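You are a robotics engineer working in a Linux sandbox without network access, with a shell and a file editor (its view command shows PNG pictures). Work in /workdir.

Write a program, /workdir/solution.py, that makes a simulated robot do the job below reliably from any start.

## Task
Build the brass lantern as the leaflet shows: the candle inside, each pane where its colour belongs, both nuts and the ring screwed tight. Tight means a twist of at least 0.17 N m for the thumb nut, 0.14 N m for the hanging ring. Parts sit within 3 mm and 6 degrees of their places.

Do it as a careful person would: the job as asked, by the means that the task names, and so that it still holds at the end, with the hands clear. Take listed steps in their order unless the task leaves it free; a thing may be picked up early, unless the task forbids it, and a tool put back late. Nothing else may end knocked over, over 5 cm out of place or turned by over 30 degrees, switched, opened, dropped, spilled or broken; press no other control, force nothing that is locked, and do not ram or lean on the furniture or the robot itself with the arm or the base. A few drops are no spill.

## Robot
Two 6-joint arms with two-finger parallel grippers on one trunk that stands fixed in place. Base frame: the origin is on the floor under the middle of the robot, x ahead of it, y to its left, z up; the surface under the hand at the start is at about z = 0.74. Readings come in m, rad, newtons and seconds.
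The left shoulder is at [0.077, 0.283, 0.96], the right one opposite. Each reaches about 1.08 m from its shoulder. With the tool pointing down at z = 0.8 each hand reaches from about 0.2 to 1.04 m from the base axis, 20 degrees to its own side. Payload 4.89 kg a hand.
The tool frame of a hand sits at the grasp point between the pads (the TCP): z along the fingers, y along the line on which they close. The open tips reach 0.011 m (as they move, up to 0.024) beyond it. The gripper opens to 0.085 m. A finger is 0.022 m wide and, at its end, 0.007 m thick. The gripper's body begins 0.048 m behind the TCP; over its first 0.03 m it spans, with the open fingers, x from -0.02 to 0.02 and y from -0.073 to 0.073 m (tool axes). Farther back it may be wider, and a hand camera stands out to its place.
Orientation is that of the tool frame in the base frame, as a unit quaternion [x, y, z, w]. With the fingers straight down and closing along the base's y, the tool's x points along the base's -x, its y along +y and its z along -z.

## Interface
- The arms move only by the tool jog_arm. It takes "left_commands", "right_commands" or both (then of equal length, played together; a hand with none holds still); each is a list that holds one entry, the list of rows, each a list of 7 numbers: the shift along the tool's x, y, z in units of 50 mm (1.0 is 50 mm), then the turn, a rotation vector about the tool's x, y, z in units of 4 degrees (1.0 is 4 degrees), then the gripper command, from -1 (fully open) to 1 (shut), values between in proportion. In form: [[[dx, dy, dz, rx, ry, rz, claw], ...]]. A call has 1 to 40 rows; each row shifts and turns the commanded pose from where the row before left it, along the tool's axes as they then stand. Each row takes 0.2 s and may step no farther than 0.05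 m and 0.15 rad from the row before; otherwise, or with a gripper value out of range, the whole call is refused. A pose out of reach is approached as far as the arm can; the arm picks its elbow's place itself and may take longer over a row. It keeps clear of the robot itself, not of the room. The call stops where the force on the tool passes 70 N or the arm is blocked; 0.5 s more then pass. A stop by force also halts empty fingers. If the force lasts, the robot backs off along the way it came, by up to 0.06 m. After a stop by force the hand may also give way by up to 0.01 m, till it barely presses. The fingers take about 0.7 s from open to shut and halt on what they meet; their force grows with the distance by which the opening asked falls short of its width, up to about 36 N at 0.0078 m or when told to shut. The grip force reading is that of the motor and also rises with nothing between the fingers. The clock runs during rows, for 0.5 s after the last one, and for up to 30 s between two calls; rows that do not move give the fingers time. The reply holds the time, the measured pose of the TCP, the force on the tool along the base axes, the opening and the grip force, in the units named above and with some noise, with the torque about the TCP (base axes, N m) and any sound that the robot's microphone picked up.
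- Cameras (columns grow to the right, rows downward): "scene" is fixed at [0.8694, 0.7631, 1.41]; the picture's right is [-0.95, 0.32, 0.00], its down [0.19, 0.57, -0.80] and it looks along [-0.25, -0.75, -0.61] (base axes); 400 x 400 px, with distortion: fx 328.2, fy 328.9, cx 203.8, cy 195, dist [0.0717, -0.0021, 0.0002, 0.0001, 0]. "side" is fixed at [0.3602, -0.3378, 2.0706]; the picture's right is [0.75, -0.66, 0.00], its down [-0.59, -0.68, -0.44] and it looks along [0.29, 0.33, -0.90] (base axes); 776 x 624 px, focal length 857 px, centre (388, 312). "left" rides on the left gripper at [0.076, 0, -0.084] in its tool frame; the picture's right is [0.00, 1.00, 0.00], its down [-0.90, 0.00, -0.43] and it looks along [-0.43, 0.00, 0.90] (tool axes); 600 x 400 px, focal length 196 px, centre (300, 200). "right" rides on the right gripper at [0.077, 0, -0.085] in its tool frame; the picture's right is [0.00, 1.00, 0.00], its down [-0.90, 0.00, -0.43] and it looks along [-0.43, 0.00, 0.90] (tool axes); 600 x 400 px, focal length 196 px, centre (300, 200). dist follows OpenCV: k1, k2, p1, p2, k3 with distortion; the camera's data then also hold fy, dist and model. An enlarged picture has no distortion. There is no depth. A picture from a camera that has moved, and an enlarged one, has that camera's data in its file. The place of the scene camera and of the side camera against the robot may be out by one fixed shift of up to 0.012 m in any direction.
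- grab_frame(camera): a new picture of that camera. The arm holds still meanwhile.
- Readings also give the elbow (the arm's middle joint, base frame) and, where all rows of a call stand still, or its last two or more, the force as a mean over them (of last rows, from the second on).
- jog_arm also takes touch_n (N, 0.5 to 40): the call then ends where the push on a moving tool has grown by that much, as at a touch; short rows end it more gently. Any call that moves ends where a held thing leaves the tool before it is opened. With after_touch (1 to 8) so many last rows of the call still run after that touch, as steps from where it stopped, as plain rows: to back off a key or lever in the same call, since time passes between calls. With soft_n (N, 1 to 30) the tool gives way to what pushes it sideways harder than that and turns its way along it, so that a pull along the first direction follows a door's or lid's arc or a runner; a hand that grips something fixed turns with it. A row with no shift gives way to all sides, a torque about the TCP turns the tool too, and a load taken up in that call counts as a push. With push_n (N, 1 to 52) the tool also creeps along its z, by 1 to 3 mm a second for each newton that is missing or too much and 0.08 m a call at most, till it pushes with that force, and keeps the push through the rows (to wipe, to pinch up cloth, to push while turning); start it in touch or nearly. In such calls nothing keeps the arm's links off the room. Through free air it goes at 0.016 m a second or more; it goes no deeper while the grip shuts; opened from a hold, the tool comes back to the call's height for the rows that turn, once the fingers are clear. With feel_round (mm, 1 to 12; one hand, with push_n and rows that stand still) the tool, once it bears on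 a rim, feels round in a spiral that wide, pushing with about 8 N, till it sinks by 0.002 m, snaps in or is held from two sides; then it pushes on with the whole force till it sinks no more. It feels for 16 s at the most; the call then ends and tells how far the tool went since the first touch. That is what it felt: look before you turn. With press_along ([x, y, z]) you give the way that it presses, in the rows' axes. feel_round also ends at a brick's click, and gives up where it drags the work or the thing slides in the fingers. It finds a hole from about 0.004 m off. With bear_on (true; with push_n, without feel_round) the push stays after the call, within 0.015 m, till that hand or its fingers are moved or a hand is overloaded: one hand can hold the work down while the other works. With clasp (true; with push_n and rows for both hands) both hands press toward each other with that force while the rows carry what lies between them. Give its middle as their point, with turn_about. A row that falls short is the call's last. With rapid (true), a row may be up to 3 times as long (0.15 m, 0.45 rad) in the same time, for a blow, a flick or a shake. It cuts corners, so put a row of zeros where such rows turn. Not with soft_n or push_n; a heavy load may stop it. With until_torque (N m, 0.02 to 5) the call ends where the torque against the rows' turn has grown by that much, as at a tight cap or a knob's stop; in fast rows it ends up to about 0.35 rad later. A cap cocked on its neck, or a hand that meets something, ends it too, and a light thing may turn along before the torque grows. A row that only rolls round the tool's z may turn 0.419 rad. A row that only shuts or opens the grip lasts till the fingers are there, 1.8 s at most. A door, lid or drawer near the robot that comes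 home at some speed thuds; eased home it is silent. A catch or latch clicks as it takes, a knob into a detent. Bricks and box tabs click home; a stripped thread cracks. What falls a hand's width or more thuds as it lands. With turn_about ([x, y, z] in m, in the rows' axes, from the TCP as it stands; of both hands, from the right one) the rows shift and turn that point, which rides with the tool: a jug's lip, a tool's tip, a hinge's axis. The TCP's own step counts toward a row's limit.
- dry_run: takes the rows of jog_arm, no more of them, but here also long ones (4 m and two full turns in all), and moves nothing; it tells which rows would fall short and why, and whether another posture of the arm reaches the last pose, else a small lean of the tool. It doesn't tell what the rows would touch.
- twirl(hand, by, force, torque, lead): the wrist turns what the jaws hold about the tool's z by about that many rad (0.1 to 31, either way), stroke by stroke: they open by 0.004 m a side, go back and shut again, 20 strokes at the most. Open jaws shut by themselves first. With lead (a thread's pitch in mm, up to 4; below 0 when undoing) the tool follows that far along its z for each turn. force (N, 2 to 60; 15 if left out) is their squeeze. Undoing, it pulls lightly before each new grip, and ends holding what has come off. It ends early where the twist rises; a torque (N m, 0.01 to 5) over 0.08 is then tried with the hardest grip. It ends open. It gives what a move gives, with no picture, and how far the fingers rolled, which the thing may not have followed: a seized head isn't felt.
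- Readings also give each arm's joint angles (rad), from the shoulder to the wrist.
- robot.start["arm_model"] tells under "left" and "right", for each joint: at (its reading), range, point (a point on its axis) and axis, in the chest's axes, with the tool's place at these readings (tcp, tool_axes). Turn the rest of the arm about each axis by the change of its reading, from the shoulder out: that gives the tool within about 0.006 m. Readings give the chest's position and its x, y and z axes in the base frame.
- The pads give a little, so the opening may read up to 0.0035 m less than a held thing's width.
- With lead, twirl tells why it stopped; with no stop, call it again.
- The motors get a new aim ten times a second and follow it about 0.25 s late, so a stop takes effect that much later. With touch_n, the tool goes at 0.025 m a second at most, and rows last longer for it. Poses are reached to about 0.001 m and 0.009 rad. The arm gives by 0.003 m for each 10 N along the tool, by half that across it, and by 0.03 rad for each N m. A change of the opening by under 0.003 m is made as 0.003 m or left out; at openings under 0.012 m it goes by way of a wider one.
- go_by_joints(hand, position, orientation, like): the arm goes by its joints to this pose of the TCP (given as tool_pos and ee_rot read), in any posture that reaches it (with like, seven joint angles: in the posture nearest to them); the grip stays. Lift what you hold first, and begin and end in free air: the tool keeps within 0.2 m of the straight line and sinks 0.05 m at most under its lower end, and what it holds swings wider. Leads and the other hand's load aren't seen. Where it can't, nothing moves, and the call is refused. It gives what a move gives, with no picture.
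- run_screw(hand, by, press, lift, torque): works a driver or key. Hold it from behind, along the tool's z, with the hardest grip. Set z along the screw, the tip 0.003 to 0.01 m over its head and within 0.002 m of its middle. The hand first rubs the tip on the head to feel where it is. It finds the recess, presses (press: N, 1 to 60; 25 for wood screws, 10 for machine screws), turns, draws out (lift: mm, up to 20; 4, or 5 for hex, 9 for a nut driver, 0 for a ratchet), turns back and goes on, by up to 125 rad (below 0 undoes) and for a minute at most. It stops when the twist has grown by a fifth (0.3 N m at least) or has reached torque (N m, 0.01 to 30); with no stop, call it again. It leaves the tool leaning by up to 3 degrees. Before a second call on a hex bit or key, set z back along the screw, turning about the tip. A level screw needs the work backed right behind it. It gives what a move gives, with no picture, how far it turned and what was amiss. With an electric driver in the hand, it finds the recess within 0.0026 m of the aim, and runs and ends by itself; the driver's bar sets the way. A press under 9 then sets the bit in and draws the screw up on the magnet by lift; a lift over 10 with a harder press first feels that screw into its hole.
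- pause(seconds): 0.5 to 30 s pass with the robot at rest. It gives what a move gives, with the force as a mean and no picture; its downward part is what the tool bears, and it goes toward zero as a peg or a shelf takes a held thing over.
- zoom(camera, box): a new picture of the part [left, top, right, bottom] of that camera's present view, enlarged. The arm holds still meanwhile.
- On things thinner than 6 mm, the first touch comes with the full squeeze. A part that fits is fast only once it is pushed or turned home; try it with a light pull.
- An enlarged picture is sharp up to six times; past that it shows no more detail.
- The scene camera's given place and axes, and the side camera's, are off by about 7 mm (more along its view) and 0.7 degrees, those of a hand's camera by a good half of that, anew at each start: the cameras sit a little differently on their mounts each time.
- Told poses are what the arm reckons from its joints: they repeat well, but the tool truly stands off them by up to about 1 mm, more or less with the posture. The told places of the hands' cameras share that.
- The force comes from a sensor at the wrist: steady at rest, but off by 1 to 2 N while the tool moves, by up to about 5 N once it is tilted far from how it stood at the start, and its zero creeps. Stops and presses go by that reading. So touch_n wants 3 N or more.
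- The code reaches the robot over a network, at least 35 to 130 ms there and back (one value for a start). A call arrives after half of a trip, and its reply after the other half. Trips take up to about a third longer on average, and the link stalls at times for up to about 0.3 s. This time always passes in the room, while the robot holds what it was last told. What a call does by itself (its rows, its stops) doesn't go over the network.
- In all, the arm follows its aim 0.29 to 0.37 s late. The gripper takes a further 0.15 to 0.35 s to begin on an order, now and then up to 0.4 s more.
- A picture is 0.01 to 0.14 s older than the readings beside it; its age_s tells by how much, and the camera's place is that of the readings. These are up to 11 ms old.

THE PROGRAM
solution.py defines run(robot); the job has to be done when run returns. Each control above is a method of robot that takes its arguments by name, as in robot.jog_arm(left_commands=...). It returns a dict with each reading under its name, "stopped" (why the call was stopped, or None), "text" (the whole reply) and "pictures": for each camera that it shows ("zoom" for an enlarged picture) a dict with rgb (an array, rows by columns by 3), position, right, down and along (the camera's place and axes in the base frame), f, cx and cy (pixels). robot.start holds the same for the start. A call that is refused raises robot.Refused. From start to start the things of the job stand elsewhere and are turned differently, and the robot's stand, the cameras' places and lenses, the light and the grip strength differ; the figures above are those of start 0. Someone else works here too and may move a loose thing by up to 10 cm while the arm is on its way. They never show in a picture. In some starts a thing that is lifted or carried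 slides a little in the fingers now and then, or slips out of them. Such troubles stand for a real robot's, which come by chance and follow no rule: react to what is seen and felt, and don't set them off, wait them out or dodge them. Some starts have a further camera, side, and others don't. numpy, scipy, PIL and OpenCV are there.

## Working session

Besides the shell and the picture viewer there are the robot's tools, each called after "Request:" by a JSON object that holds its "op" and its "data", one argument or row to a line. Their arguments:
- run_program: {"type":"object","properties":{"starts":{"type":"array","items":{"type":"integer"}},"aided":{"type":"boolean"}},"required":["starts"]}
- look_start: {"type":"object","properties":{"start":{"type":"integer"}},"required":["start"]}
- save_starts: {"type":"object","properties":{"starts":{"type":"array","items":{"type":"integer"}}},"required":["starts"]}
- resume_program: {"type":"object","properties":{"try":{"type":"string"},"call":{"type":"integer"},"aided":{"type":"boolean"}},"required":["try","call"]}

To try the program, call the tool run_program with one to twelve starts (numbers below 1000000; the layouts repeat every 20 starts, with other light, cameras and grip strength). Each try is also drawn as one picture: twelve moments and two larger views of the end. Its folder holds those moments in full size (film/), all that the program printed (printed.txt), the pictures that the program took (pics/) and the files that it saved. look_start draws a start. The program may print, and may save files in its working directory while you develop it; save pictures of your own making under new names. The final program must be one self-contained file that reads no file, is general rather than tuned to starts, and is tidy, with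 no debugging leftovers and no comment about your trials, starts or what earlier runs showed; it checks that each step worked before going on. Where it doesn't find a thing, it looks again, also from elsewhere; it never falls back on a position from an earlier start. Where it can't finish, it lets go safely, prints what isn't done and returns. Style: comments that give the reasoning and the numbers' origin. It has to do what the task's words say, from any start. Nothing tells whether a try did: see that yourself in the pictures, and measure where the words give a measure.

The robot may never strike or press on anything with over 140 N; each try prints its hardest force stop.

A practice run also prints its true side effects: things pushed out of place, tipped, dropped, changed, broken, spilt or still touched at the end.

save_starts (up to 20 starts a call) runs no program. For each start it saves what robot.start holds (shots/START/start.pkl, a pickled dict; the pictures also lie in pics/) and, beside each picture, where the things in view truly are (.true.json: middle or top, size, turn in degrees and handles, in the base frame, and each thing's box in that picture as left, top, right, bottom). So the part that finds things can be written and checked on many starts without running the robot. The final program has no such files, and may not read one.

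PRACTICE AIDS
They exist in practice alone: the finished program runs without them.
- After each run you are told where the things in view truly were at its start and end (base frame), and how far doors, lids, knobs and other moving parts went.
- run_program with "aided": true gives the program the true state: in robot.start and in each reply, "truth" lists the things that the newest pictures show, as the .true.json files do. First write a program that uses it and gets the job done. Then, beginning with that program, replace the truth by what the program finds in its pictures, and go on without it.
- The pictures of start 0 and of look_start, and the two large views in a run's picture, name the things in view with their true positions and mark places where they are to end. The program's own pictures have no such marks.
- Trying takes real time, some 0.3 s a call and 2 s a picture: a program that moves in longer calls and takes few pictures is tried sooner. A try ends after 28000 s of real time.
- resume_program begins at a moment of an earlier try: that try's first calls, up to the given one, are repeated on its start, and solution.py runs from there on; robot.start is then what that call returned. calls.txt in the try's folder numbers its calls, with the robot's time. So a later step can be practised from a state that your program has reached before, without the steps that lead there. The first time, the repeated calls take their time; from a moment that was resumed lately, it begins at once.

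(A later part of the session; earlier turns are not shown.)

```bash
cd /workdir; ls; wc -l src/*; cat tools/build.sh; cat src/a_geom.py src/b_parts.py
```

```text
__pycache__
old
pics
runs
shots
solution.py
src
start0
tools
v
  174 src/a_geom.py
  168 src/b_parts.py
  187 src/c_vision.py
  226 src/d_hand.py
  185 src/e_survey.py
  170 src/f_plan.py
  481 src/g_job.py
    8 src/y_exp.py
   61 src/z_dev.py
 1660 total
#!/bin/bash
cd /workdir; cat src/[a-h]_*.py src/z_dev.py $1 > solution.py; python3 -m py_compile solution.py && python3 -m pyflakes solution.py 2>/dev/null | head
from functools import cached_property
from itertools import permutations, product

import numpy as np
import cv2
from scipy.optimize import least_squares
from scipy.spatial.transform import Rotation

MM = 0.001
UP = np.array([0.0, 0.0, 1.0])


# ---------------------------------------------------------------- poses (4 x 4 matrices)

def pose(p=(0, 0, 0), rotvec=(0, 0, 0)):
    T = np.eye(4)
    T[:3, :3] = cv2.Rodrigues(np.asarray(rotvec, float))[0]
    T[:3, 3] = p
    return T


def flat(x, y, z, yaw=0.0):
    """An upright pose."""
    return pose((x, y, z), (0, 0, yaw))


def inv(T):
    out = np.eye(4)
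    out[:3, :3] = T[:3, :3].T
    out[:3, 3] = -T[:3, :3].T @ T[:3, 3]
    return out


def apply(T, points):
    return np.asarray(points, float) @ T[:3, :3].T + T[:3, 3]


def shifted(T, by):
    """The pose moved along the base axes."""
    return pose(by) @ T


def rotvec(T):
    return Rotation.from_matrix(T[:3, :3]).as_rotvec()


def yaw_of(T):
    return np.arctan2(T[1, 0], T[0, 0])


def wrap(angle, period=2 * np.pi):
    return (angle + period / 2) % period - period / 2


def norm(v):
    return float(np.linalg.norm(v))


def unit(v):
    return v / np.maximum(np.linalg.norm(v, axis=-1, keepdims=True), 1e-12)


# ---------------------------------------------------------------- shapes

class Solid:
    """A convex body between two outlines of equally many corners (given in mm)."""

    def __init__(self, lower, upper, smooth=False, drawn=True):
        n = len(lower)
        self.corners = np.vstack([lower, upper]).astype(float) * MM
        nxt = np.roll(np.arange(n), -1)
        faces = [[i, j, j + n, i + n] for i, j in enumerate(nxt)]
        faces += [list(range(n)), list(range(n, 2 * n))]
        middle = self.corners.mean(0)
        normals = []
        for face in faces:
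            v = self.corners[face] - self.corners[face].mean(0)
            normal = unit(np.cross(v, np.roll(v, -1, 0)).sum(0))
            normals.append(normal * np.sign(normal @ (self.corners[face[0]] - middle)))
        self.normals = np.array(normals)
        self.offsets = np.array([self.corners[f].mean(0) @ m for f, m in zip(faces, normals)])
        # An edge: its two corners, its two faces, and whether it shows only as an outline.
        self.edges = []
        for i, j in enumerate(nxt if drawn else ()):
            self.edges += [(i, j, i, n, 0), (i + n, j + n, i, n + 1, 0), (j, j + n, i, j, smooth)]

    def crossed(self, eye, rays, reach, shrink):
        """Which of the rays from the eye enter the body before `reach` times their length."""
        along = rays @ self.normals.T
        gap = self.offsets - shrink - self.normals @ eye
        t = gap / np.where(np.abs(along) < 1e-12, 1e-12, along)
        enter = np.where(along < 0, t, 0).max(1)
        leave = np.where(along >= 0, t, reach).min(1)
        return enter < np.minimum(leave, reach)


def polygon(radius, n, phase=0.0):
    a = phase + np.arange(n) * 2 * np.pi / n
    return radius * np.c_[np.cos(a), np.sin(a)]


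def prism(outline, z0, z1, top=None, **kw):
    top = outline if top is None else top
    return Solid(np.c_[outline, np.full(len(outline), z0)], np.c_[top, np.full(len(top), z1)], **kw)


def cylinder(radius, z0, z1, at=(0, 0), n=24, top_radius=None):
    return prism(polygon(radius, n) + at, z0, z1, polygon(top_radius or radius, n) + at, smooth=True)


def rectangle(x0, x1, y0, y1):
    return np.array([[x0, y0], [x1, y0], [x1, y1], [x0, y1]], float)


def turned(outline, degrees):
    c, s = np.cos(np.radians(degrees)), np.sin(np.radians(degrees))
    return np.asarray(outline, float) @ np.array([[c, s], [-s, c]])


class Shape:
    """Solids, and closed lines on their faces (holes, borders) as (corners in mm, face normal)."""

    def __init__(self, solids, lines=()):
        self.solids = solids
        rows = [(*s.corners[a], *s.corners[b], *s.normals[f], *s.normals[g], smooth)
                for s in solids for a, b, f, g, smooth in s.edges]
        for corners, normal in lines:
            c = np.asarray(corners, float) * MM
            rows += [(*a, *b, *normal, *normal, 0) for a, b in zip(c, np.roll(c, -1, 0))]
        rows = np.array(rows, float).reshape(-1, 13)
        self.start, self.end, self.face_a, self.face_b = np.split(rows[:, :12], 4, axis=1)
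        self.smooth = rows[:, 12] > 0
        self.corners = np.vstack([s.corners for s in solids])
        self.middle = (self.corners.min(0) + self.corners.max(0)) / 2
        self.radius = np.linalg.norm(self.corners - self.middle, axis=1).max()

    def crossed(self, eye, points, reach=1.0, shrink=0.15 * MM):
        rays = points - eye
        out = np.linalg.norm(np.cross(unit(rays), self.middle - eye), axis=1) < self.radius
        if out.any():
            out[out] = np.any([s.crossed(eye, rays[out], reach, shrink) for s in self.solids], axis=0)
        return out

    def distance(self, points):
        """How far outside each point lies: exact before a face, too little beyond an edge."""
        return np.min([(points @ s.normals.T - s.offsets).max(-1) for s in self.solids], axis=0)

    @cached_property
    def wire(self):
        """Points some 3 mm apart on all edges."""
        points = np.vstack([np.linspace(a, b, int(norm(b - a) / 0.003) + 2) for a, b in zip(self.start, self.end)])
        return points[np.unique(np.rint(points / 0.003), axis=0, return_index=True)[1]]

    def samples(self, eye, spacing):
        """Points on the edges seen from the eye: edge number, share of its length, and whether
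        the background lies beside the point."""
        to_eye = eye - self.start
        front_a = (self.face_a * to_eye).sum(1) > 0
        front_b = (self.face_b * to_eye).sum(1) > 0
        outline = front_a != front_b
        length = np.linalg.norm(self.end - self.start, axis=1) * (outline | (front_a & ~self.smooth))
        marks = np.arange(spacing / 2, length.sum(), spacing)
        ends = np.cumsum(length)
        edge = np.searchsorted(ends, marks)
        share = 1 - (ends[edge] - marks) / length[edge]
        seen = ~self.crossed(eye, self.point(edge, share))
        edge, share = edge[seen], share[seen]
        points = self.point(edge, share)
        outward = unit(np.cross((self.end - self.start)[edge], points - eye))
        outward *= np.where((outward * (self.face_a + self.face_b)[edge]).sum(1) < 0, -1, 1)[:, None]
        return edge, share, outline[edge] & ~self.crossed(eye, points + 0.6 * MM * outward, 10.0, 0.0)

    def point(self, edge, share):
        return self.start[edge] + share[:, None] * (self.end - self.start)[edge]


# ---------------------------------------------------------------- the parts
# Sizes in mm, measured in enlarged pictures. Each origin is the middle of the underside.

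TABLE = 0.74
DECK = 24 * MM          # the frame's floor, on which the panes and the candle stand
EAVES = 134 * MM        # the top of the posts and brackets, on which the roof lies
STUD_OUT = 80 * MM      # the two studs stand this far out on the frame's x axis
SLOT_OUT = 50.25 * MM   # the middle of the grooves, from the frame's axis
RACK_FLOOR = 8 * MM
ROOF_KNOB = 74 * MM     # the top of the roof's knob, on which the ring ends
EAR = 3.2 * MM          # thickness of the roof's ears, on which the nuts end


def hexagon(apothem):
    return polygon(apothem / np.cos(np.pi / 6), 6)


def circle(radius, z, at=(0, 0), n=16):
    return np.c_[polygon(radius, n) + at, np.full(n, z)]


def frame_shape():
    solids = [prism(hexagon(67.4), 0, 8), prism(hexagon(60.4), 8, 24), cylinder(21, 24, 36)]
    # A post is a core with two lips on either side; the groove between them is 5.3 wide.
    half = turned([[54.8, -24.6], [45.7, -24.6]], 30)
    core = np.vstack([hexagon(54.8)[0], half, (half * [1, -1])[::-1]])
    lips = [turned(rectangle(a, a + 1.9, -24.6, -20.6), 30) for a in (45.7, 52.9)]
    for k in range(0, 360, 60):
        solids += [prism(turned(o, k), 24, 133.6) for o in [core] + lips + [o * [1, -1] for o in lips]]
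    for k in (0, 180):
        at = turned([80, 0], k)
        solids += [prism(turned(rectangle(61.5, 88, -6.9, 6.9), k), 130, 134),
                   cylinder(3, 134, 147.2, at, 12), cylinder(3, 147.2, 148, at, 12, 2.2)]
    return Shape(solids, [(circle(19, 36, n=24), UP)])


def roof_solids(z):
    """The roof, with its underside at this height."""
    solids = [prism(hexagon(58.8), z, z + 3.2), cylinder(12, z + 53.4, z + 74), cylinder(3, z + 74, z + 82, n=12)]
    solids += [prism(turned(rectangle(60, 91, -10.7, 10.7), k), z, z + 3.2) for k in (0, 180)]
    dome = [(56.2, z + 3.2), (50.2, z + 16.7), (38.1, z + 34.5), (14, z + 55.4)]
    return solids + [prism(polygon(r0, 6), z0, z1, polygon(r1, 6)) for (r0, z0), (r1, z1) in zip(dome, dome[1:])]


def ring_shape():
    """A round boss under a twelve-sided hoop that stands in the xz plane."""
    tube = polygon(3.05, 6)

    def section(k):
        out, a = 15.1 + tube[:, 0], k * np.pi / 6
        return np.c_[out * np.cos(a), tube[:, 1], 29.15 + out * np.sin(a)]

    return Shape([cylinder(13, 0, 9.3)] + [Solid(section(k), section(k + 1)) for k in range(12)],
                 [(circle(3.5, 0), -UP)])


def pane_shape():
    glass = rectangle(-20.5, 20.5, 3.5, 104.5)
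    return Shape([prism(rectangle(-24, 24, -2, 2), 0, 108)],
                 [(np.c_[glass[:, 0], np.full(4, 2 * s), glass[:, 1]], (0, s, 0)) for s in (1, -1)])


FRAME = frame_shape()
ROOF = Shape(roof_solids(0), [(circle(3.6, 3.2, (x, 0)), UP) for x in (80, -80)])
ROOFED_FRAME = Shape(FRAME.solids + roof_solids(EAVES / MM))
RING = ring_shape()
PANE = pane_shape()
CANDLE = Shape([cylinder(17, 0, 69.6, n=32)])
NUT = Shape([cylinder(9, 0, 14.3), cylinder(12.3, 14.3, 26.5),
             prism(polygon(12.1, 10), 26.5, 30, polygon(5, 10), drawn=False)])
RACK = Shape([prism(rectangle(-110, 110, -30, 30), 0, 26)])


def lying(middle, height, tilt=90):
    """A part on its side, its x axis level, with this point of its z axis (mm) at this height."""
    return pose((0, 0, height * MM), (np.radians(tilt), 0, 0)) @ pose((0, 0, -middle * MM))


class Kind:
    """A sort of thing. All lengths are given in mm.
    period:    it looks the same after a turn of so many degrees (15 stands for round)
    rests:     the ways it can rest on the table, each with two heights at which its outline is telling
    grip:      upright: its width between the fingers, and the height to which the tips go down
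    side_grip: lying: its width, where along it the pads go, and the tips' height for a second hand
    entry:     how high over its place it first meets the groove, cup or stud
    thread:    how high it stands on its stud before it is screwed down
    clear:     the opening at which the fingers can turn round it
    tight:     the twist that the task asks for (N m)"""

    def __init__(self, name, shape, period, rests, grip=(), side_grip=(), entry=0, thread=0, clear=0, tight=0):
        self.name, self.shape, self.rests, self.tight = name, shape, rests, tight
        self.period, self.round = np.radians(period), period == 15
        self.grip, self.side_grip = np.array(grip) * MM, np.array(side_grip) * MM
        self.entry, self.thread, self.clear = entry * MM, thread * MM, clear * MM
        self.turns = [flat(0, 0, 0, a) for a in np.radians(np.arange(0, 360, period))]


UPRIGHT = np.eye(4)
frame = Kind("frame", FRAME, 180, [(UPRIGHT, (12, 132))])
roofed_frame = Kind("frame", ROOFED_FRAME, 180, [(UPRIGHT, (12, 136))])
rack = Kind("rack", RACK, 180, [(UPRIGHT, (8, 20))])
roof = Kind("roof", ROOF, 180, [(UPRIGHT, (2, 30))], (24, 58), entry=14)
candle = Kind("candle", CANDLE, 15, [(UPRIGHT, (12, 58)), (lying(35, 17), (12, 22))], (34, 50), (34, 20, 50), entry=12)
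pane = Kind("pane", PANE, 180, [(lying(54, 2), (1, 3))], (4, 84), (48, 35, 84), entry=109.6)
nut = Kind("nut", NUT, 15, [(UPRIGHT, (12, 20)), (lying(15, 12), (8, 16))], (24, 12), (18, 2, 16),
           entry=10.8, thread=5.5, clear=36, tight=0.17)
# The ring lies on the rim of its boss and the far side of its hoop.
ring = Kind("ring", RING, 180, [(UPRIGHT, (5, 30)), (lying(24, 8, 105.6), (7, 12))], (5.3, 13), (26, 2, 24),
            entry=8, thread=4, clear=46, tight=0.14)


class Thing:
    def __init__(self, kind, T, colour=None):
        self.kind, self.pose, self.colour = kind, T, colour

    def __str__(self):
        return f"{self.colour} {self.kind.name}" if self.colour else self.kind.name

    @property
    def middle(self):
        return apply(self.pose, self.kind.shape.middle)

    @property
    def corners(self):
        return apply(self.pose, self.kind.shape.corners)

    @property
    def upright(self):
        return self.pose[2, 2] > 0.9

    @property
    def width(self):
        """Between the fingers that take it as it rests."""
        return (self.kind.grip if self.upright else self.kind.side_grip)[0]


def outlines(things):
    """The things in the form in which the picture routines take what may hide an edge."""
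    return [(t.kind.shape, t.pose) for t in things]


# ---------------------------------------------------------------- the gripper, in the tool frame

def fingertip(width):
    """How far the tips stand beyond the TCP: they swing on links of 57 mm."""
    swing = np.arcsin(np.clip((width / MM / 2 - 5.5) / 57.15, -1, 1))
    return (24 - 57.15 * (1 - np.cos(swing))) * MM


def gripper_shape(width, margin=0.0):
    """Fingers, links and body at this opening, each grown by the margin (mm)."""
    half, tip, m = width / MM / 2, fingertip(width) / MM, margin
    solids = [cylinder(38 + m, -240, -48 + m, n=12),
              prism(rectangle(-60 - m, -30, -25, 25), -130, -70 + m)]
    for side in ([1, 1], [1, -1]):
        def slab(x, y0, y1):
            return rectangle(-x - m, x + m, y0 - m, y1 + m) * side
        knuckle = slab(14, half + 1, half + 32)
        solids += [prism(slab(11, half, half + 13), tip - 37.5, tip + m, slab(11, half, half + 7.5)),
                   prism(knuckle, tip - 52, tip - 36 + m, slab(14, half + 1, half + 16)),
                   prism(slab(14, 20, 60 + 0.3 * half), -78, tip - 52, knuckle),
                   prism(slab(20, 6, 20), -78, tip - 37 + m, slab(20, half + 1, half + 14))]
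    return Shape(solids)


CAMERA_BOX = [prism(rectangle(62, 103, -16, 16), -116, -73), prism(rectangle(30, 62, -8, 8), -125, -95)]
```

```bash
cd /workdir; cat src/c_vision.py src/d_hand.py
```

```text
# ---------------------------------------------------------------- pictures

def told_mount(side):
    """Where a hand camera is said to sit in the tool frame (it looks back at the fingers by 25.47 degrees)."""
    s, c = np.sin(np.radians(25.47)), np.cos(np.radians(25.47))
    T = pose((76.7 * MM, 0, {"left": -85.15, "right": -85.87}[side] * MM))
    T[:3, :3] = [[0, -c, -s], [1, 0, 0], [0, -s, c]]
    return T


def behind(eye, points, others):
    """Which points the others, given as (shape, pose), hide from the eye."""
    return np.any([shape.crossed(apply(inv(T), eye), apply(inv(T), points)) for shape, T in others], axis=0)


class View:
    """A picture of a hand camera, with the pose of the tool that took it."""

    def __init__(self, picture, hand):
        u, _, v = np.linalg.svd(np.array([picture[k] for k in ("right", "down", "along")], float).T)
        told = pose(picture["position"])
        told[:3, :3] = u @ v
        self.tool = told @ inv(told_mount(hand.side))
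        self.hand = hand
        self.gripper = gripper_shape(hand.width, 1.0)
        self.f = picture["f"]
        self.centre = np.array([picture["cx"], picture["cy"]]) - 0.5
        self.image = cv2.GaussianBlur(picture["rgb"].astype("f4"), (0, 0), 0.7)
        self.size = np.array(self.image.shape[1::-1])
        self.grains = {}

    @property
    def camera(self):
        return self.tool @ self.hand.mount

    def project(self, points):
        p = apply(inv(self.camera), points)
        return p[..., :2] / np.maximum(p[..., 2:], 1e-3) * self.f + self.centre

    def shows(self, uv, border=1):
        return ((uv > border) & (uv < self.size - 1 - border)).all(-1)

    def pixel(self, point):
        """The width that one pixel covers at this point."""
        return max(apply(inv(self.camera), point)[2], 0.02) / self.f

    def hidden(self, points, others=()):
        """Which points lie behind the gripper or behind the others."""
        return behind(self.camera[:3, 3], points, [(self.gripper, self.tool), *others])

    def edges(self, shape, T, others=(), spacing=6):
        """The edges that should show if the shape stood at T, as points some pixels apart:
        their places in the shape, their normals in the picture, and which lie on the outline."""
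        step = max(spacing * self.pixel(apply(T, shape.middle)), 0.5 * MM)
        edge, share, outer = shape.samples(apply(inv(T), self.camera[:3, 3]), step)
        local = shape.point(edge, share)
        uv = self.project(apply(T, local))
        ahead = self.project(apply(T, local + 1e-4 * unit((shape.end - shape.start)[edge])))
        keep = self.shows(uv, 5) & ~self.hidden(apply(T, local), others)
        return local[keep], (unit(ahead - uv)[:, ::-1] * [1, -1])[keep], outer[keep]

    def grain(self, blur):
        """The direction of the edge at each pixel as a vector of twice its angle: of length near 1
        on a clear edge and 0 on plain ground. Hue counts more than brightness, which shadows change."""
        if blur in self.grains:
            return self.grains[blur]
        log = np.log(self.image + 12)
        tones = np.dstack([log[..., 0] - log[..., 1], log[..., 2] - log[..., 1], 0.6 * log[..., 1]])
        tones = cv2.GaussianBlur(tones, (0, 0), max(0.6 * blur, 0.5))
        gx, gy = (cv2.Sobel(tones, cv2.CV_32F, dx, 1 - dx) / 8 for dx in (1, 0))
        parts = [(gx * gx - gy * gy).sum(2), 2 * (gx * gy).sum(2), (gx * gx + gy * gy).sum(2)]
        parts = cv2.GaussianBlur(np.dstack(parts), (0, 0), max(0.5 * blur, 0.5))
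        faint = 0.04 / (1 + 0.6 * blur)
        self.grains[blur] = parts[..., :2] / (parts[..., 2:] + faint ** 2)
        return self.grains[blur]

    def agreement(self, grain, uv, normals):
        """1 where the picture has an edge with this normal at uv, 0 on plain ground, -1 across an edge."""
        at = np.clip(np.rint(uv).astype(int), 0, self.size - 1)
        doubled = np.c_[normals[:, 0] ** 2 - normals[:, 1] ** 2, 2 * normals[:, 0] * normals[:, 1]]
        return (grain[at[..., 1], at[..., 0]] * doubled).sum(-1) * self.shows(uv)

    def nearest_edges(self, uv, normals, reach):
        """How far along its normal the best edge near each point lies (pixels), and its strength."""
        steps = np.arange(-reach - 1, reach + 1.01, 0.5)
        line = uv[:, None] + steps[:, None] * normals[:, None]
        profile = 0
        for aside in (-1.5, 0, 1.5):
            at = (line + aside * (normals[:, ::-1] * [1, -1])[:, None]).astype("f4")
            profile = profile + cv2.remap(self.image, at[..., 0], at[..., 1], cv2.INTER_CUBIC) / 3
        slope, steps = np.linalg.norm(profile[:, 2:] - profile[:, :-2], axis=2), steps[1:-1]
        before, peak, after = slope[:, :-2], slope[:, 1:-1], slope[:, 2:]
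        score = peak * (peak >= before) * (peak >= after) * np.exp(-(steps[1:-1] / reach) ** 2)
        i, k = np.arange(len(uv)), score.argmax(1)
        bend = np.minimum(before - 2 * peak + after, -1e-6)[i, k]
        return steps[k + 1] + 0.25 * (before - after)[i, k] / bend, score[i, k]


def grid(span, step, axes):
    """Shifts on a grid of this half width, along the given directions."""
    line = np.arange(-int(span / step), int(span / step) + 1) * step
    return np.stack(np.meshgrid(*[line] * len(axes)), -1).reshape(-1, len(axes)) @ np.asarray(axes, float)


def spun(T, shape, degrees):
    """The pose, turned by each of these angles about the vertical through the shape's middle."""
    middle = apply(T, shape.middle)
    return [flat(*middle, np.radians(a)) @ pose(-middle) @ T for a in degrees]


def weights(outer):
    """Edges within the outline are often faint on plain brass, so they count less."""
    return np.where(outer, 1.0, 0.4)


def match(views, shape, guesses, span, axes=np.eye(3)[:2], others=()):
    """The guess, shifted by up to span along the axes, whose edges agree best with the pictures."""
    step = span / 10
    shifts = grid(span, step, axes)
    middle = apply(guesses[0], shape.middle)
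    grains = [v.grain(max(1, round(step / v.pixel(middle)))) for v in views]
    best = (-np.inf, guesses[0])
    for T in guesses:
        total, count = np.zeros(len(shifts)), 1e-9
        for view, grain in zip(views, grains):
            local, normals, outer = view.edges(shape, T, others, 8)
            uv = view.project(apply(T, local) + shifts[:, None])
            total += view.agreement(grain, uv, normals) @ weights(outer)
            count += weights(outer).sum()
        if total.max() / count > best[0]:
            best = (total.max() / count, shifted(T, shifts[total.argmax()]))
    return best[1]


def fit(views, shape, T, slack, pivot=None, others=(), reaches=(7, 4, 3, 2, 2)):
    """Draws the shape's edges onto those of the pictures. slack tells how far (mm, degrees) it may
    shift along and turn about the axes of the pivot, by default the base axes through its middle."""
    pivot = pose(apply(T, shape.middle)) if pivot is None else pivot
    scale = np.maximum(slack, 1e-6) * np.repeat([MM, np.radians(1)], 3)

    def moved(x):
        return pivot @ pose(*np.split(x * scale, 2)) @ inv(pivot) @ T

    x = np.zeros(6)
    for reach in reaches:
        rows = []
        for view in views:
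            local, normals, outer = view.edges(shape, moved(x), others)
            if len(local):
                uv = view.project(apply(moved(x), local))
                off, strength = view.nearest_edges(uv, normals, reach)
                slopes = [((view.project(apply(moved(x + 1e-3 * e), local)) - uv) * normals).sum(1) / 1e-3
                          for e in np.eye(6)]
                rows.append(np.c_[np.transpose(slopes), off, weights(outer) * (strength > 3)])
        if not rows:
            break
        rows = np.vstack(rows)
        J, off, dx = rows[:, :6], rows[:, 6], np.zeros(6)
        for _ in range(10):
            # Neighbouring points share their errors, so each counts as if it were 2 pixels uncertain.
            w = rows[:, 7] / (1 + ((J @ dx - off) / (0.35 * reach)) ** 2) ** 2 / 4
            dx = np.linalg.solve(J.T @ (J * w[:, None]) + np.eye(6), J.T @ (w * off) - x)
        x = x + dx
    return moved(x)


def likeness(views, shape, T, others=()):
    """How well the outline is borne out: about 0.8 for a thing that is there, under 0.3 for none."""
    scores = []
    for view in views:
        local, normals, outer = view.edges(shape, T, others)
        scores += list(view.agreement(view.grain(1), view.project(apply(T, local)), normals)[outer])
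    return np.sum(scores) / max(len(scores), 15)


def follow(views, shape, T, slack, others, pivot=None, axes=np.eye(3)[:2]):
    """The likeness and pose of a thing that should be at T. If it fits badly there, it may have
    slid along the axes; a place up to 10 mm off is believed if it fits clearly better."""
    near = fit(views, shape, T, slack, pivot, others, (12, 7, 4, 3, 2, 2))
    quality = likeness(views, shape, near, others)
    if quality < 0.6:
        far = fit(views, shape, match(views, shape, [T], 0.01, axes, others), slack, pivot, others)
        if likeness(views, shape, far, others) > quality + 0.15:
            return likeness(views, shape, far, others), far
    return quality, near


# ---------------------------------------------------------------- the arms

DOWN = pose(rotvec=(0, np.pi, 0))
FULL_OPEN = 0.085
STRETCH = 0.81      # of the 0.817 m that upper arm and forearm span when straight
ROLL = 2.8          # the last joint ends at 3.05 rad
CRUISE = 1.06       # with the TCP this high, the fingers and what they hold clear the lantern by 4 cm
NO_WAY = 100.0      # the cost of what can't be done


class Trouble(Exception):
    """A step did not work."""


def hanging(p, yaw=0.0, lean=0.0):
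    """The fingers pointing down, leaning about the line on which they close. At yaw 0 the camera
    is on the robot's side."""
    return flat(*p, yaw) @ DOWN @ pose(rotvec=(0, lean, 0))


def raised(T, by):
    return shifted(T, by * UP)


def backed(T, by):
    """The tool drawn back along its fingers."""
    return T @ pose((0, 0, -by))


class Arm:
    """What an arm can reach and the room that it needs. The lengths are those of the robot's arm model."""

    def __init__(self, side):
        self.side = side
        self.sign = 1 if side == "left" else -1
        self.base = np.array([0.06, 0.42 * self.sign, 0.96])    # where the first two axes meet

    def joints(self, T):
        """For this pose of the tool: the three joints of the wrist, from the hand back, seen from the base."""
        wrist = T[:3, 3] - 0.242 * T[:3, 2] - self.base
        bearing = np.arctan2(wrist[1], wrist[0]) + self.sign * np.arcsin(min(0.134 / norm(wrist[:2]), 1))
        across = np.array([-np.sin(bearing), np.cos(bearing), 0])
        knee = wrist - 0.1 * unit(np.cross(T[:3, 2], across))
        return wrist, knee, knee + self.sign * 0.134 * across

    def posture(self, T):
        """The arm's bearing, the span of upper arm and forearm, and the last joint's angle."""
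        wrist, knee, span = self.joints(T)
        x, y, _ = (knee - wrist) @ T[:3, :3]
        return np.arctan2(span[1], span[0]), norm(span), np.arctan2(y, x)

    def strain(self, T):
        """The cost of a pose: about 1 each for full stretch, a wrist near its end, and 10 cm on the
        other arm's side, where the arm's own trunk and the other arm leave it little room."""
        _, span, roll = self.posture(T)
        beyond = -self.sign * T[1, 3]
        if not 0.33 < span <= STRETCH or abs(roll) > ROLL or beyond > 0.22:
            return NO_WAY
        return max(span - 0.77, 0) / 0.03 + (roll / 2.4) ** 2 + max(beyond, 0) / 0.1

    def drawn_in(self, T):
        """The pose, brought as much nearer to the shoulder as reach asks."""
        while self.posture(T)[1] > STRETCH:
            T = shifted(T, 0.003 * unit((self.base - T[:3, 3]) * [1, 1, 0]))
        return T

    def way_up(self, T):
        """Poses from T up to cruising height, as straight as reach allows."""
        rise = CRUISE - T[2, 3]
        steps = int(np.ceil(rise / 0.04))
        return [T] + [self.drawn_in(raised(T, rise * (i + 1) / steps)) for i in range(steps)]

    def clearance(self, T, width, points):
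        """The least gap between these points and the gripper, its camera, the wrist and the forearm
        (rods of 45 mm radius), at T and on the way down to it."""
        gripper, gaps = Shape(gripper_shape(width).solids + CAMERA_BOX), [0.05]
        for U in self.way_up(T)[:4]:
            near = apply(inv(U), points)
            near = near[(np.abs(near - [0.02, 0, -0.1]) < [0.11, 0.1, 0.15]).all(1)]
            gaps.append(gripper.distance(near).min(initial=1))
        wrist, knee, span = self.joints(T)
        along = (0.425 ** 2 - 0.392 ** 2 + norm(span) ** 2) / (2 * norm(span))
        elbow = along * unit(span) + np.sqrt(0.425 ** 2 - along ** 2) * unit(np.cross(np.cross(span, UP), span))
        for a, b in ((wrist, knee), (knee, span), (span, elbow)):
            away = points - self.base - a
            foot = np.clip(away @ (b - a) / norm(b - a) ** 2, 0, 1)[:, None] * (b - a)
            gaps.append(np.linalg.norm(away - foot, axis=1).min(initial=1) - 0.045)
        return min(gaps)

    def easiest(self, poses, width, rise, points):
        """Of these poses, from each of which the tool has to go straight up by `rise`, the one that
        costs least, as (cost, index). Each 4 mm that a gap falls short of 15 mm costs 1."""
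        best = (NO_WAY, 0)
        for cost, i in sorted((max(self.strain(T), self.strain(raised(T, rise))), i) for i, T in enumerate(poses)):
            if cost >= best[0]:
                break
            gap = self.clearance(poses[i], width, points)
            if gap > 0.002:
                best = min(best, (cost + max(0.015 - gap, 0) / 0.004, i))
        return best

    def between(self, A, B, step):
        """Poses from A to B. Lean and yaw change evenly, the yaw the way round that the wrist allows."""
        ends = []
        for T in (A, B):
            axis = np.cross(-UP, T[:3, 2])
            lean = unit(axis) * np.arctan2(norm(axis), -T[2, 2])
            bearing, _, roll = self.posture(T)
            yaw = bearing + roll + wrap(yaw_of(pose(rotvec=-lean) @ T @ DOWN) - bearing - roll)
            ends.append(np.r_[T[:3, 3], lean, yaw])
        change = ends[1] - ends[0]
        n = int(np.ceil(max(norm(change[:3]) / step, (norm(change[3:6]) + abs(change[6])) / 0.14, 1e-6)))
        states = [ends[0] + change * (i + 1) / n for i in range(n)]
        return [pose(s[:3], s[3:6]) @ flat(0, 0, 0, s[6]) @ DOWN for s in states]


class Hand(Arm):
    """An arm's motions, its fingers and its camera."""

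    def __init__(self, robot, side):
        super().__init__(side)
        self.robot = robot
        self.mount = told_mount(side)
        self.claw = -1.0
        self.thing = None       # what the fingers hold
        self.held = None        # its pose in the tool frame
        self.note(robot.start)
        self.aim = self.pose    # the commanded pose, from which rows count

    def note(self, reply):
        self.pose = pose(reply[self.side + "_tool_pos"], Rotation.from_quat(reply[self.side + "_ee_rot"]).as_rotvec())
        self.width = reply[self.side + "_gripper_width"]
        return reply

    def play(self, poses, **options):
        """Runs through the poses, one a row. Tells why it stopped, or None."""
        for first in range(0, len(poses), 40):
            rows = []
            for T in poses[first:first + 40]:
                step = inv(self.aim) @ T
                rows.append([*np.r_[step[:3, 3] / 0.05, np.degrees(rotvec(step)) / 4].round(6).tolist(), self.claw])
                self.aim = T
            reply = self.note(self.robot.jog_arm(**{self.side + "_commands": [rows]}, **options))
            stopped = reply["stopped"] or ("out of reach" if "short by" in reply["text"] else None)
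            if stopped:
                self.aim = self.pose
            if self.thing and (self.width < 0.001 or "left the tool" in (stopped or "")):
                lost, self.thing = self.thing, None
                raise Trouble(f"the {lost} slipped out of the {self.side} hand")
            if stopped:
                return stopped
        return None

    def move(self, *goals, step=0.048, rest=2, **options):
        """Goes through the goals and rests for some rows, since the arm follows its aim late."""
        poses = [self.aim]
        for goal in goals:
            poses += self.between(poses[-1], goal, step)
        return self.play(poses[1:] + poses[-1:] * rest, **options)

    def go(self, *goals, **options):
        """A move through free air, which must not be stopped."""
        stopped = self.move(*goals, **options)
        if stopped:
            raise Trouble(f"the {self.side} hand was stopped: {stopped}")

    def creep(self, *goals):
        """A slow move close to things, which ends at the first touch."""
        self.go(*goals, step=0.005, touch_n=4)

    def travel(self, goal):
        """Up to cruising height, across, and down to the goal."""
        self.go(*self.way_up(self.aim)[1:], *self.way_up(goal)[::-1])

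    def rise(self):
        self.go(*self.way_up(self.aim))

    def park(self):
        """Out of the other arm's way, over the near edge of the table."""
        place = hanging((0.45, 0.52 * self.sign, CRUISE))
        if norm((place - self.aim)[:3, 3]) > 0.02:
            self.travel(place)

    def open(self, width):
        claw = float(np.clip(1 - 2 * width / FULL_OPEN, -1, 1))
        if claw != self.claw:
            self.claw = claw
            self.play([self.aim])

    def shut(self, width):
        """Closes on something that should be this wide. The pads give by up to 3.5 mm."""
        self.open(0.0)
        if not max(width - 0.005, 0.001) < self.width < width + 0.003:
            raise Trouble(f"the {self.side} hand closed to {self.width / MM:.1f} mm instead of {width / MM:.0f} mm")

    def let_go(self, width):
        self.thing = None
        self.open(width)

    def look(self, points=None):
        """A picture, enlarged so that these points just fit in (it is sharp up to six times)."""
        if points is None:
            picture = self.robot.grab_frame(camera=self.side)["pictures"][self.side]
        else:
            p = apply(inv(self.aim @ self.mount), points)
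            uv = 196 * p[:, :2] / np.maximum(p[:, 2:], 0.02) + [300, 200]
            low, high = uv.min(0) - 8, uv.max(0) + 8
            half = np.clip(np.ceil(((high - low) / [6, 4]).max()), 17, 100) * np.array([3, 2])
            middle = np.clip(np.rint((low + high) / 2), half, [600, 400] - half)
            box = [int(c) for c in (*(middle - half), *(middle + half))]
            picture = self.robot.zoom(camera=self.side, box=box)["pictures"]["zoom"]
        view = View(picture, self)
        self.trim(view.tool)
        return view

    def trim(self, measured):
        """Keeps the aim true to where the free tool comes to rest. The arm ends each move some 0.4 mm
        off, now this way, now that, so half of the difference is taken as lasting."""
        off = inv(self.aim) @ measured
        self.aim = self.aim @ pose(off[:3, 3] / 2, rotvec(off) / 2)

    def twist(self):
        """The torque on the tool about the vertical. One reading is 0.03 N m uncertain, so four are taken."""
        return np.mean([self.robot.pause(seconds=0.5)[self.side + "_torque"][2] for _ in range(4)])
```

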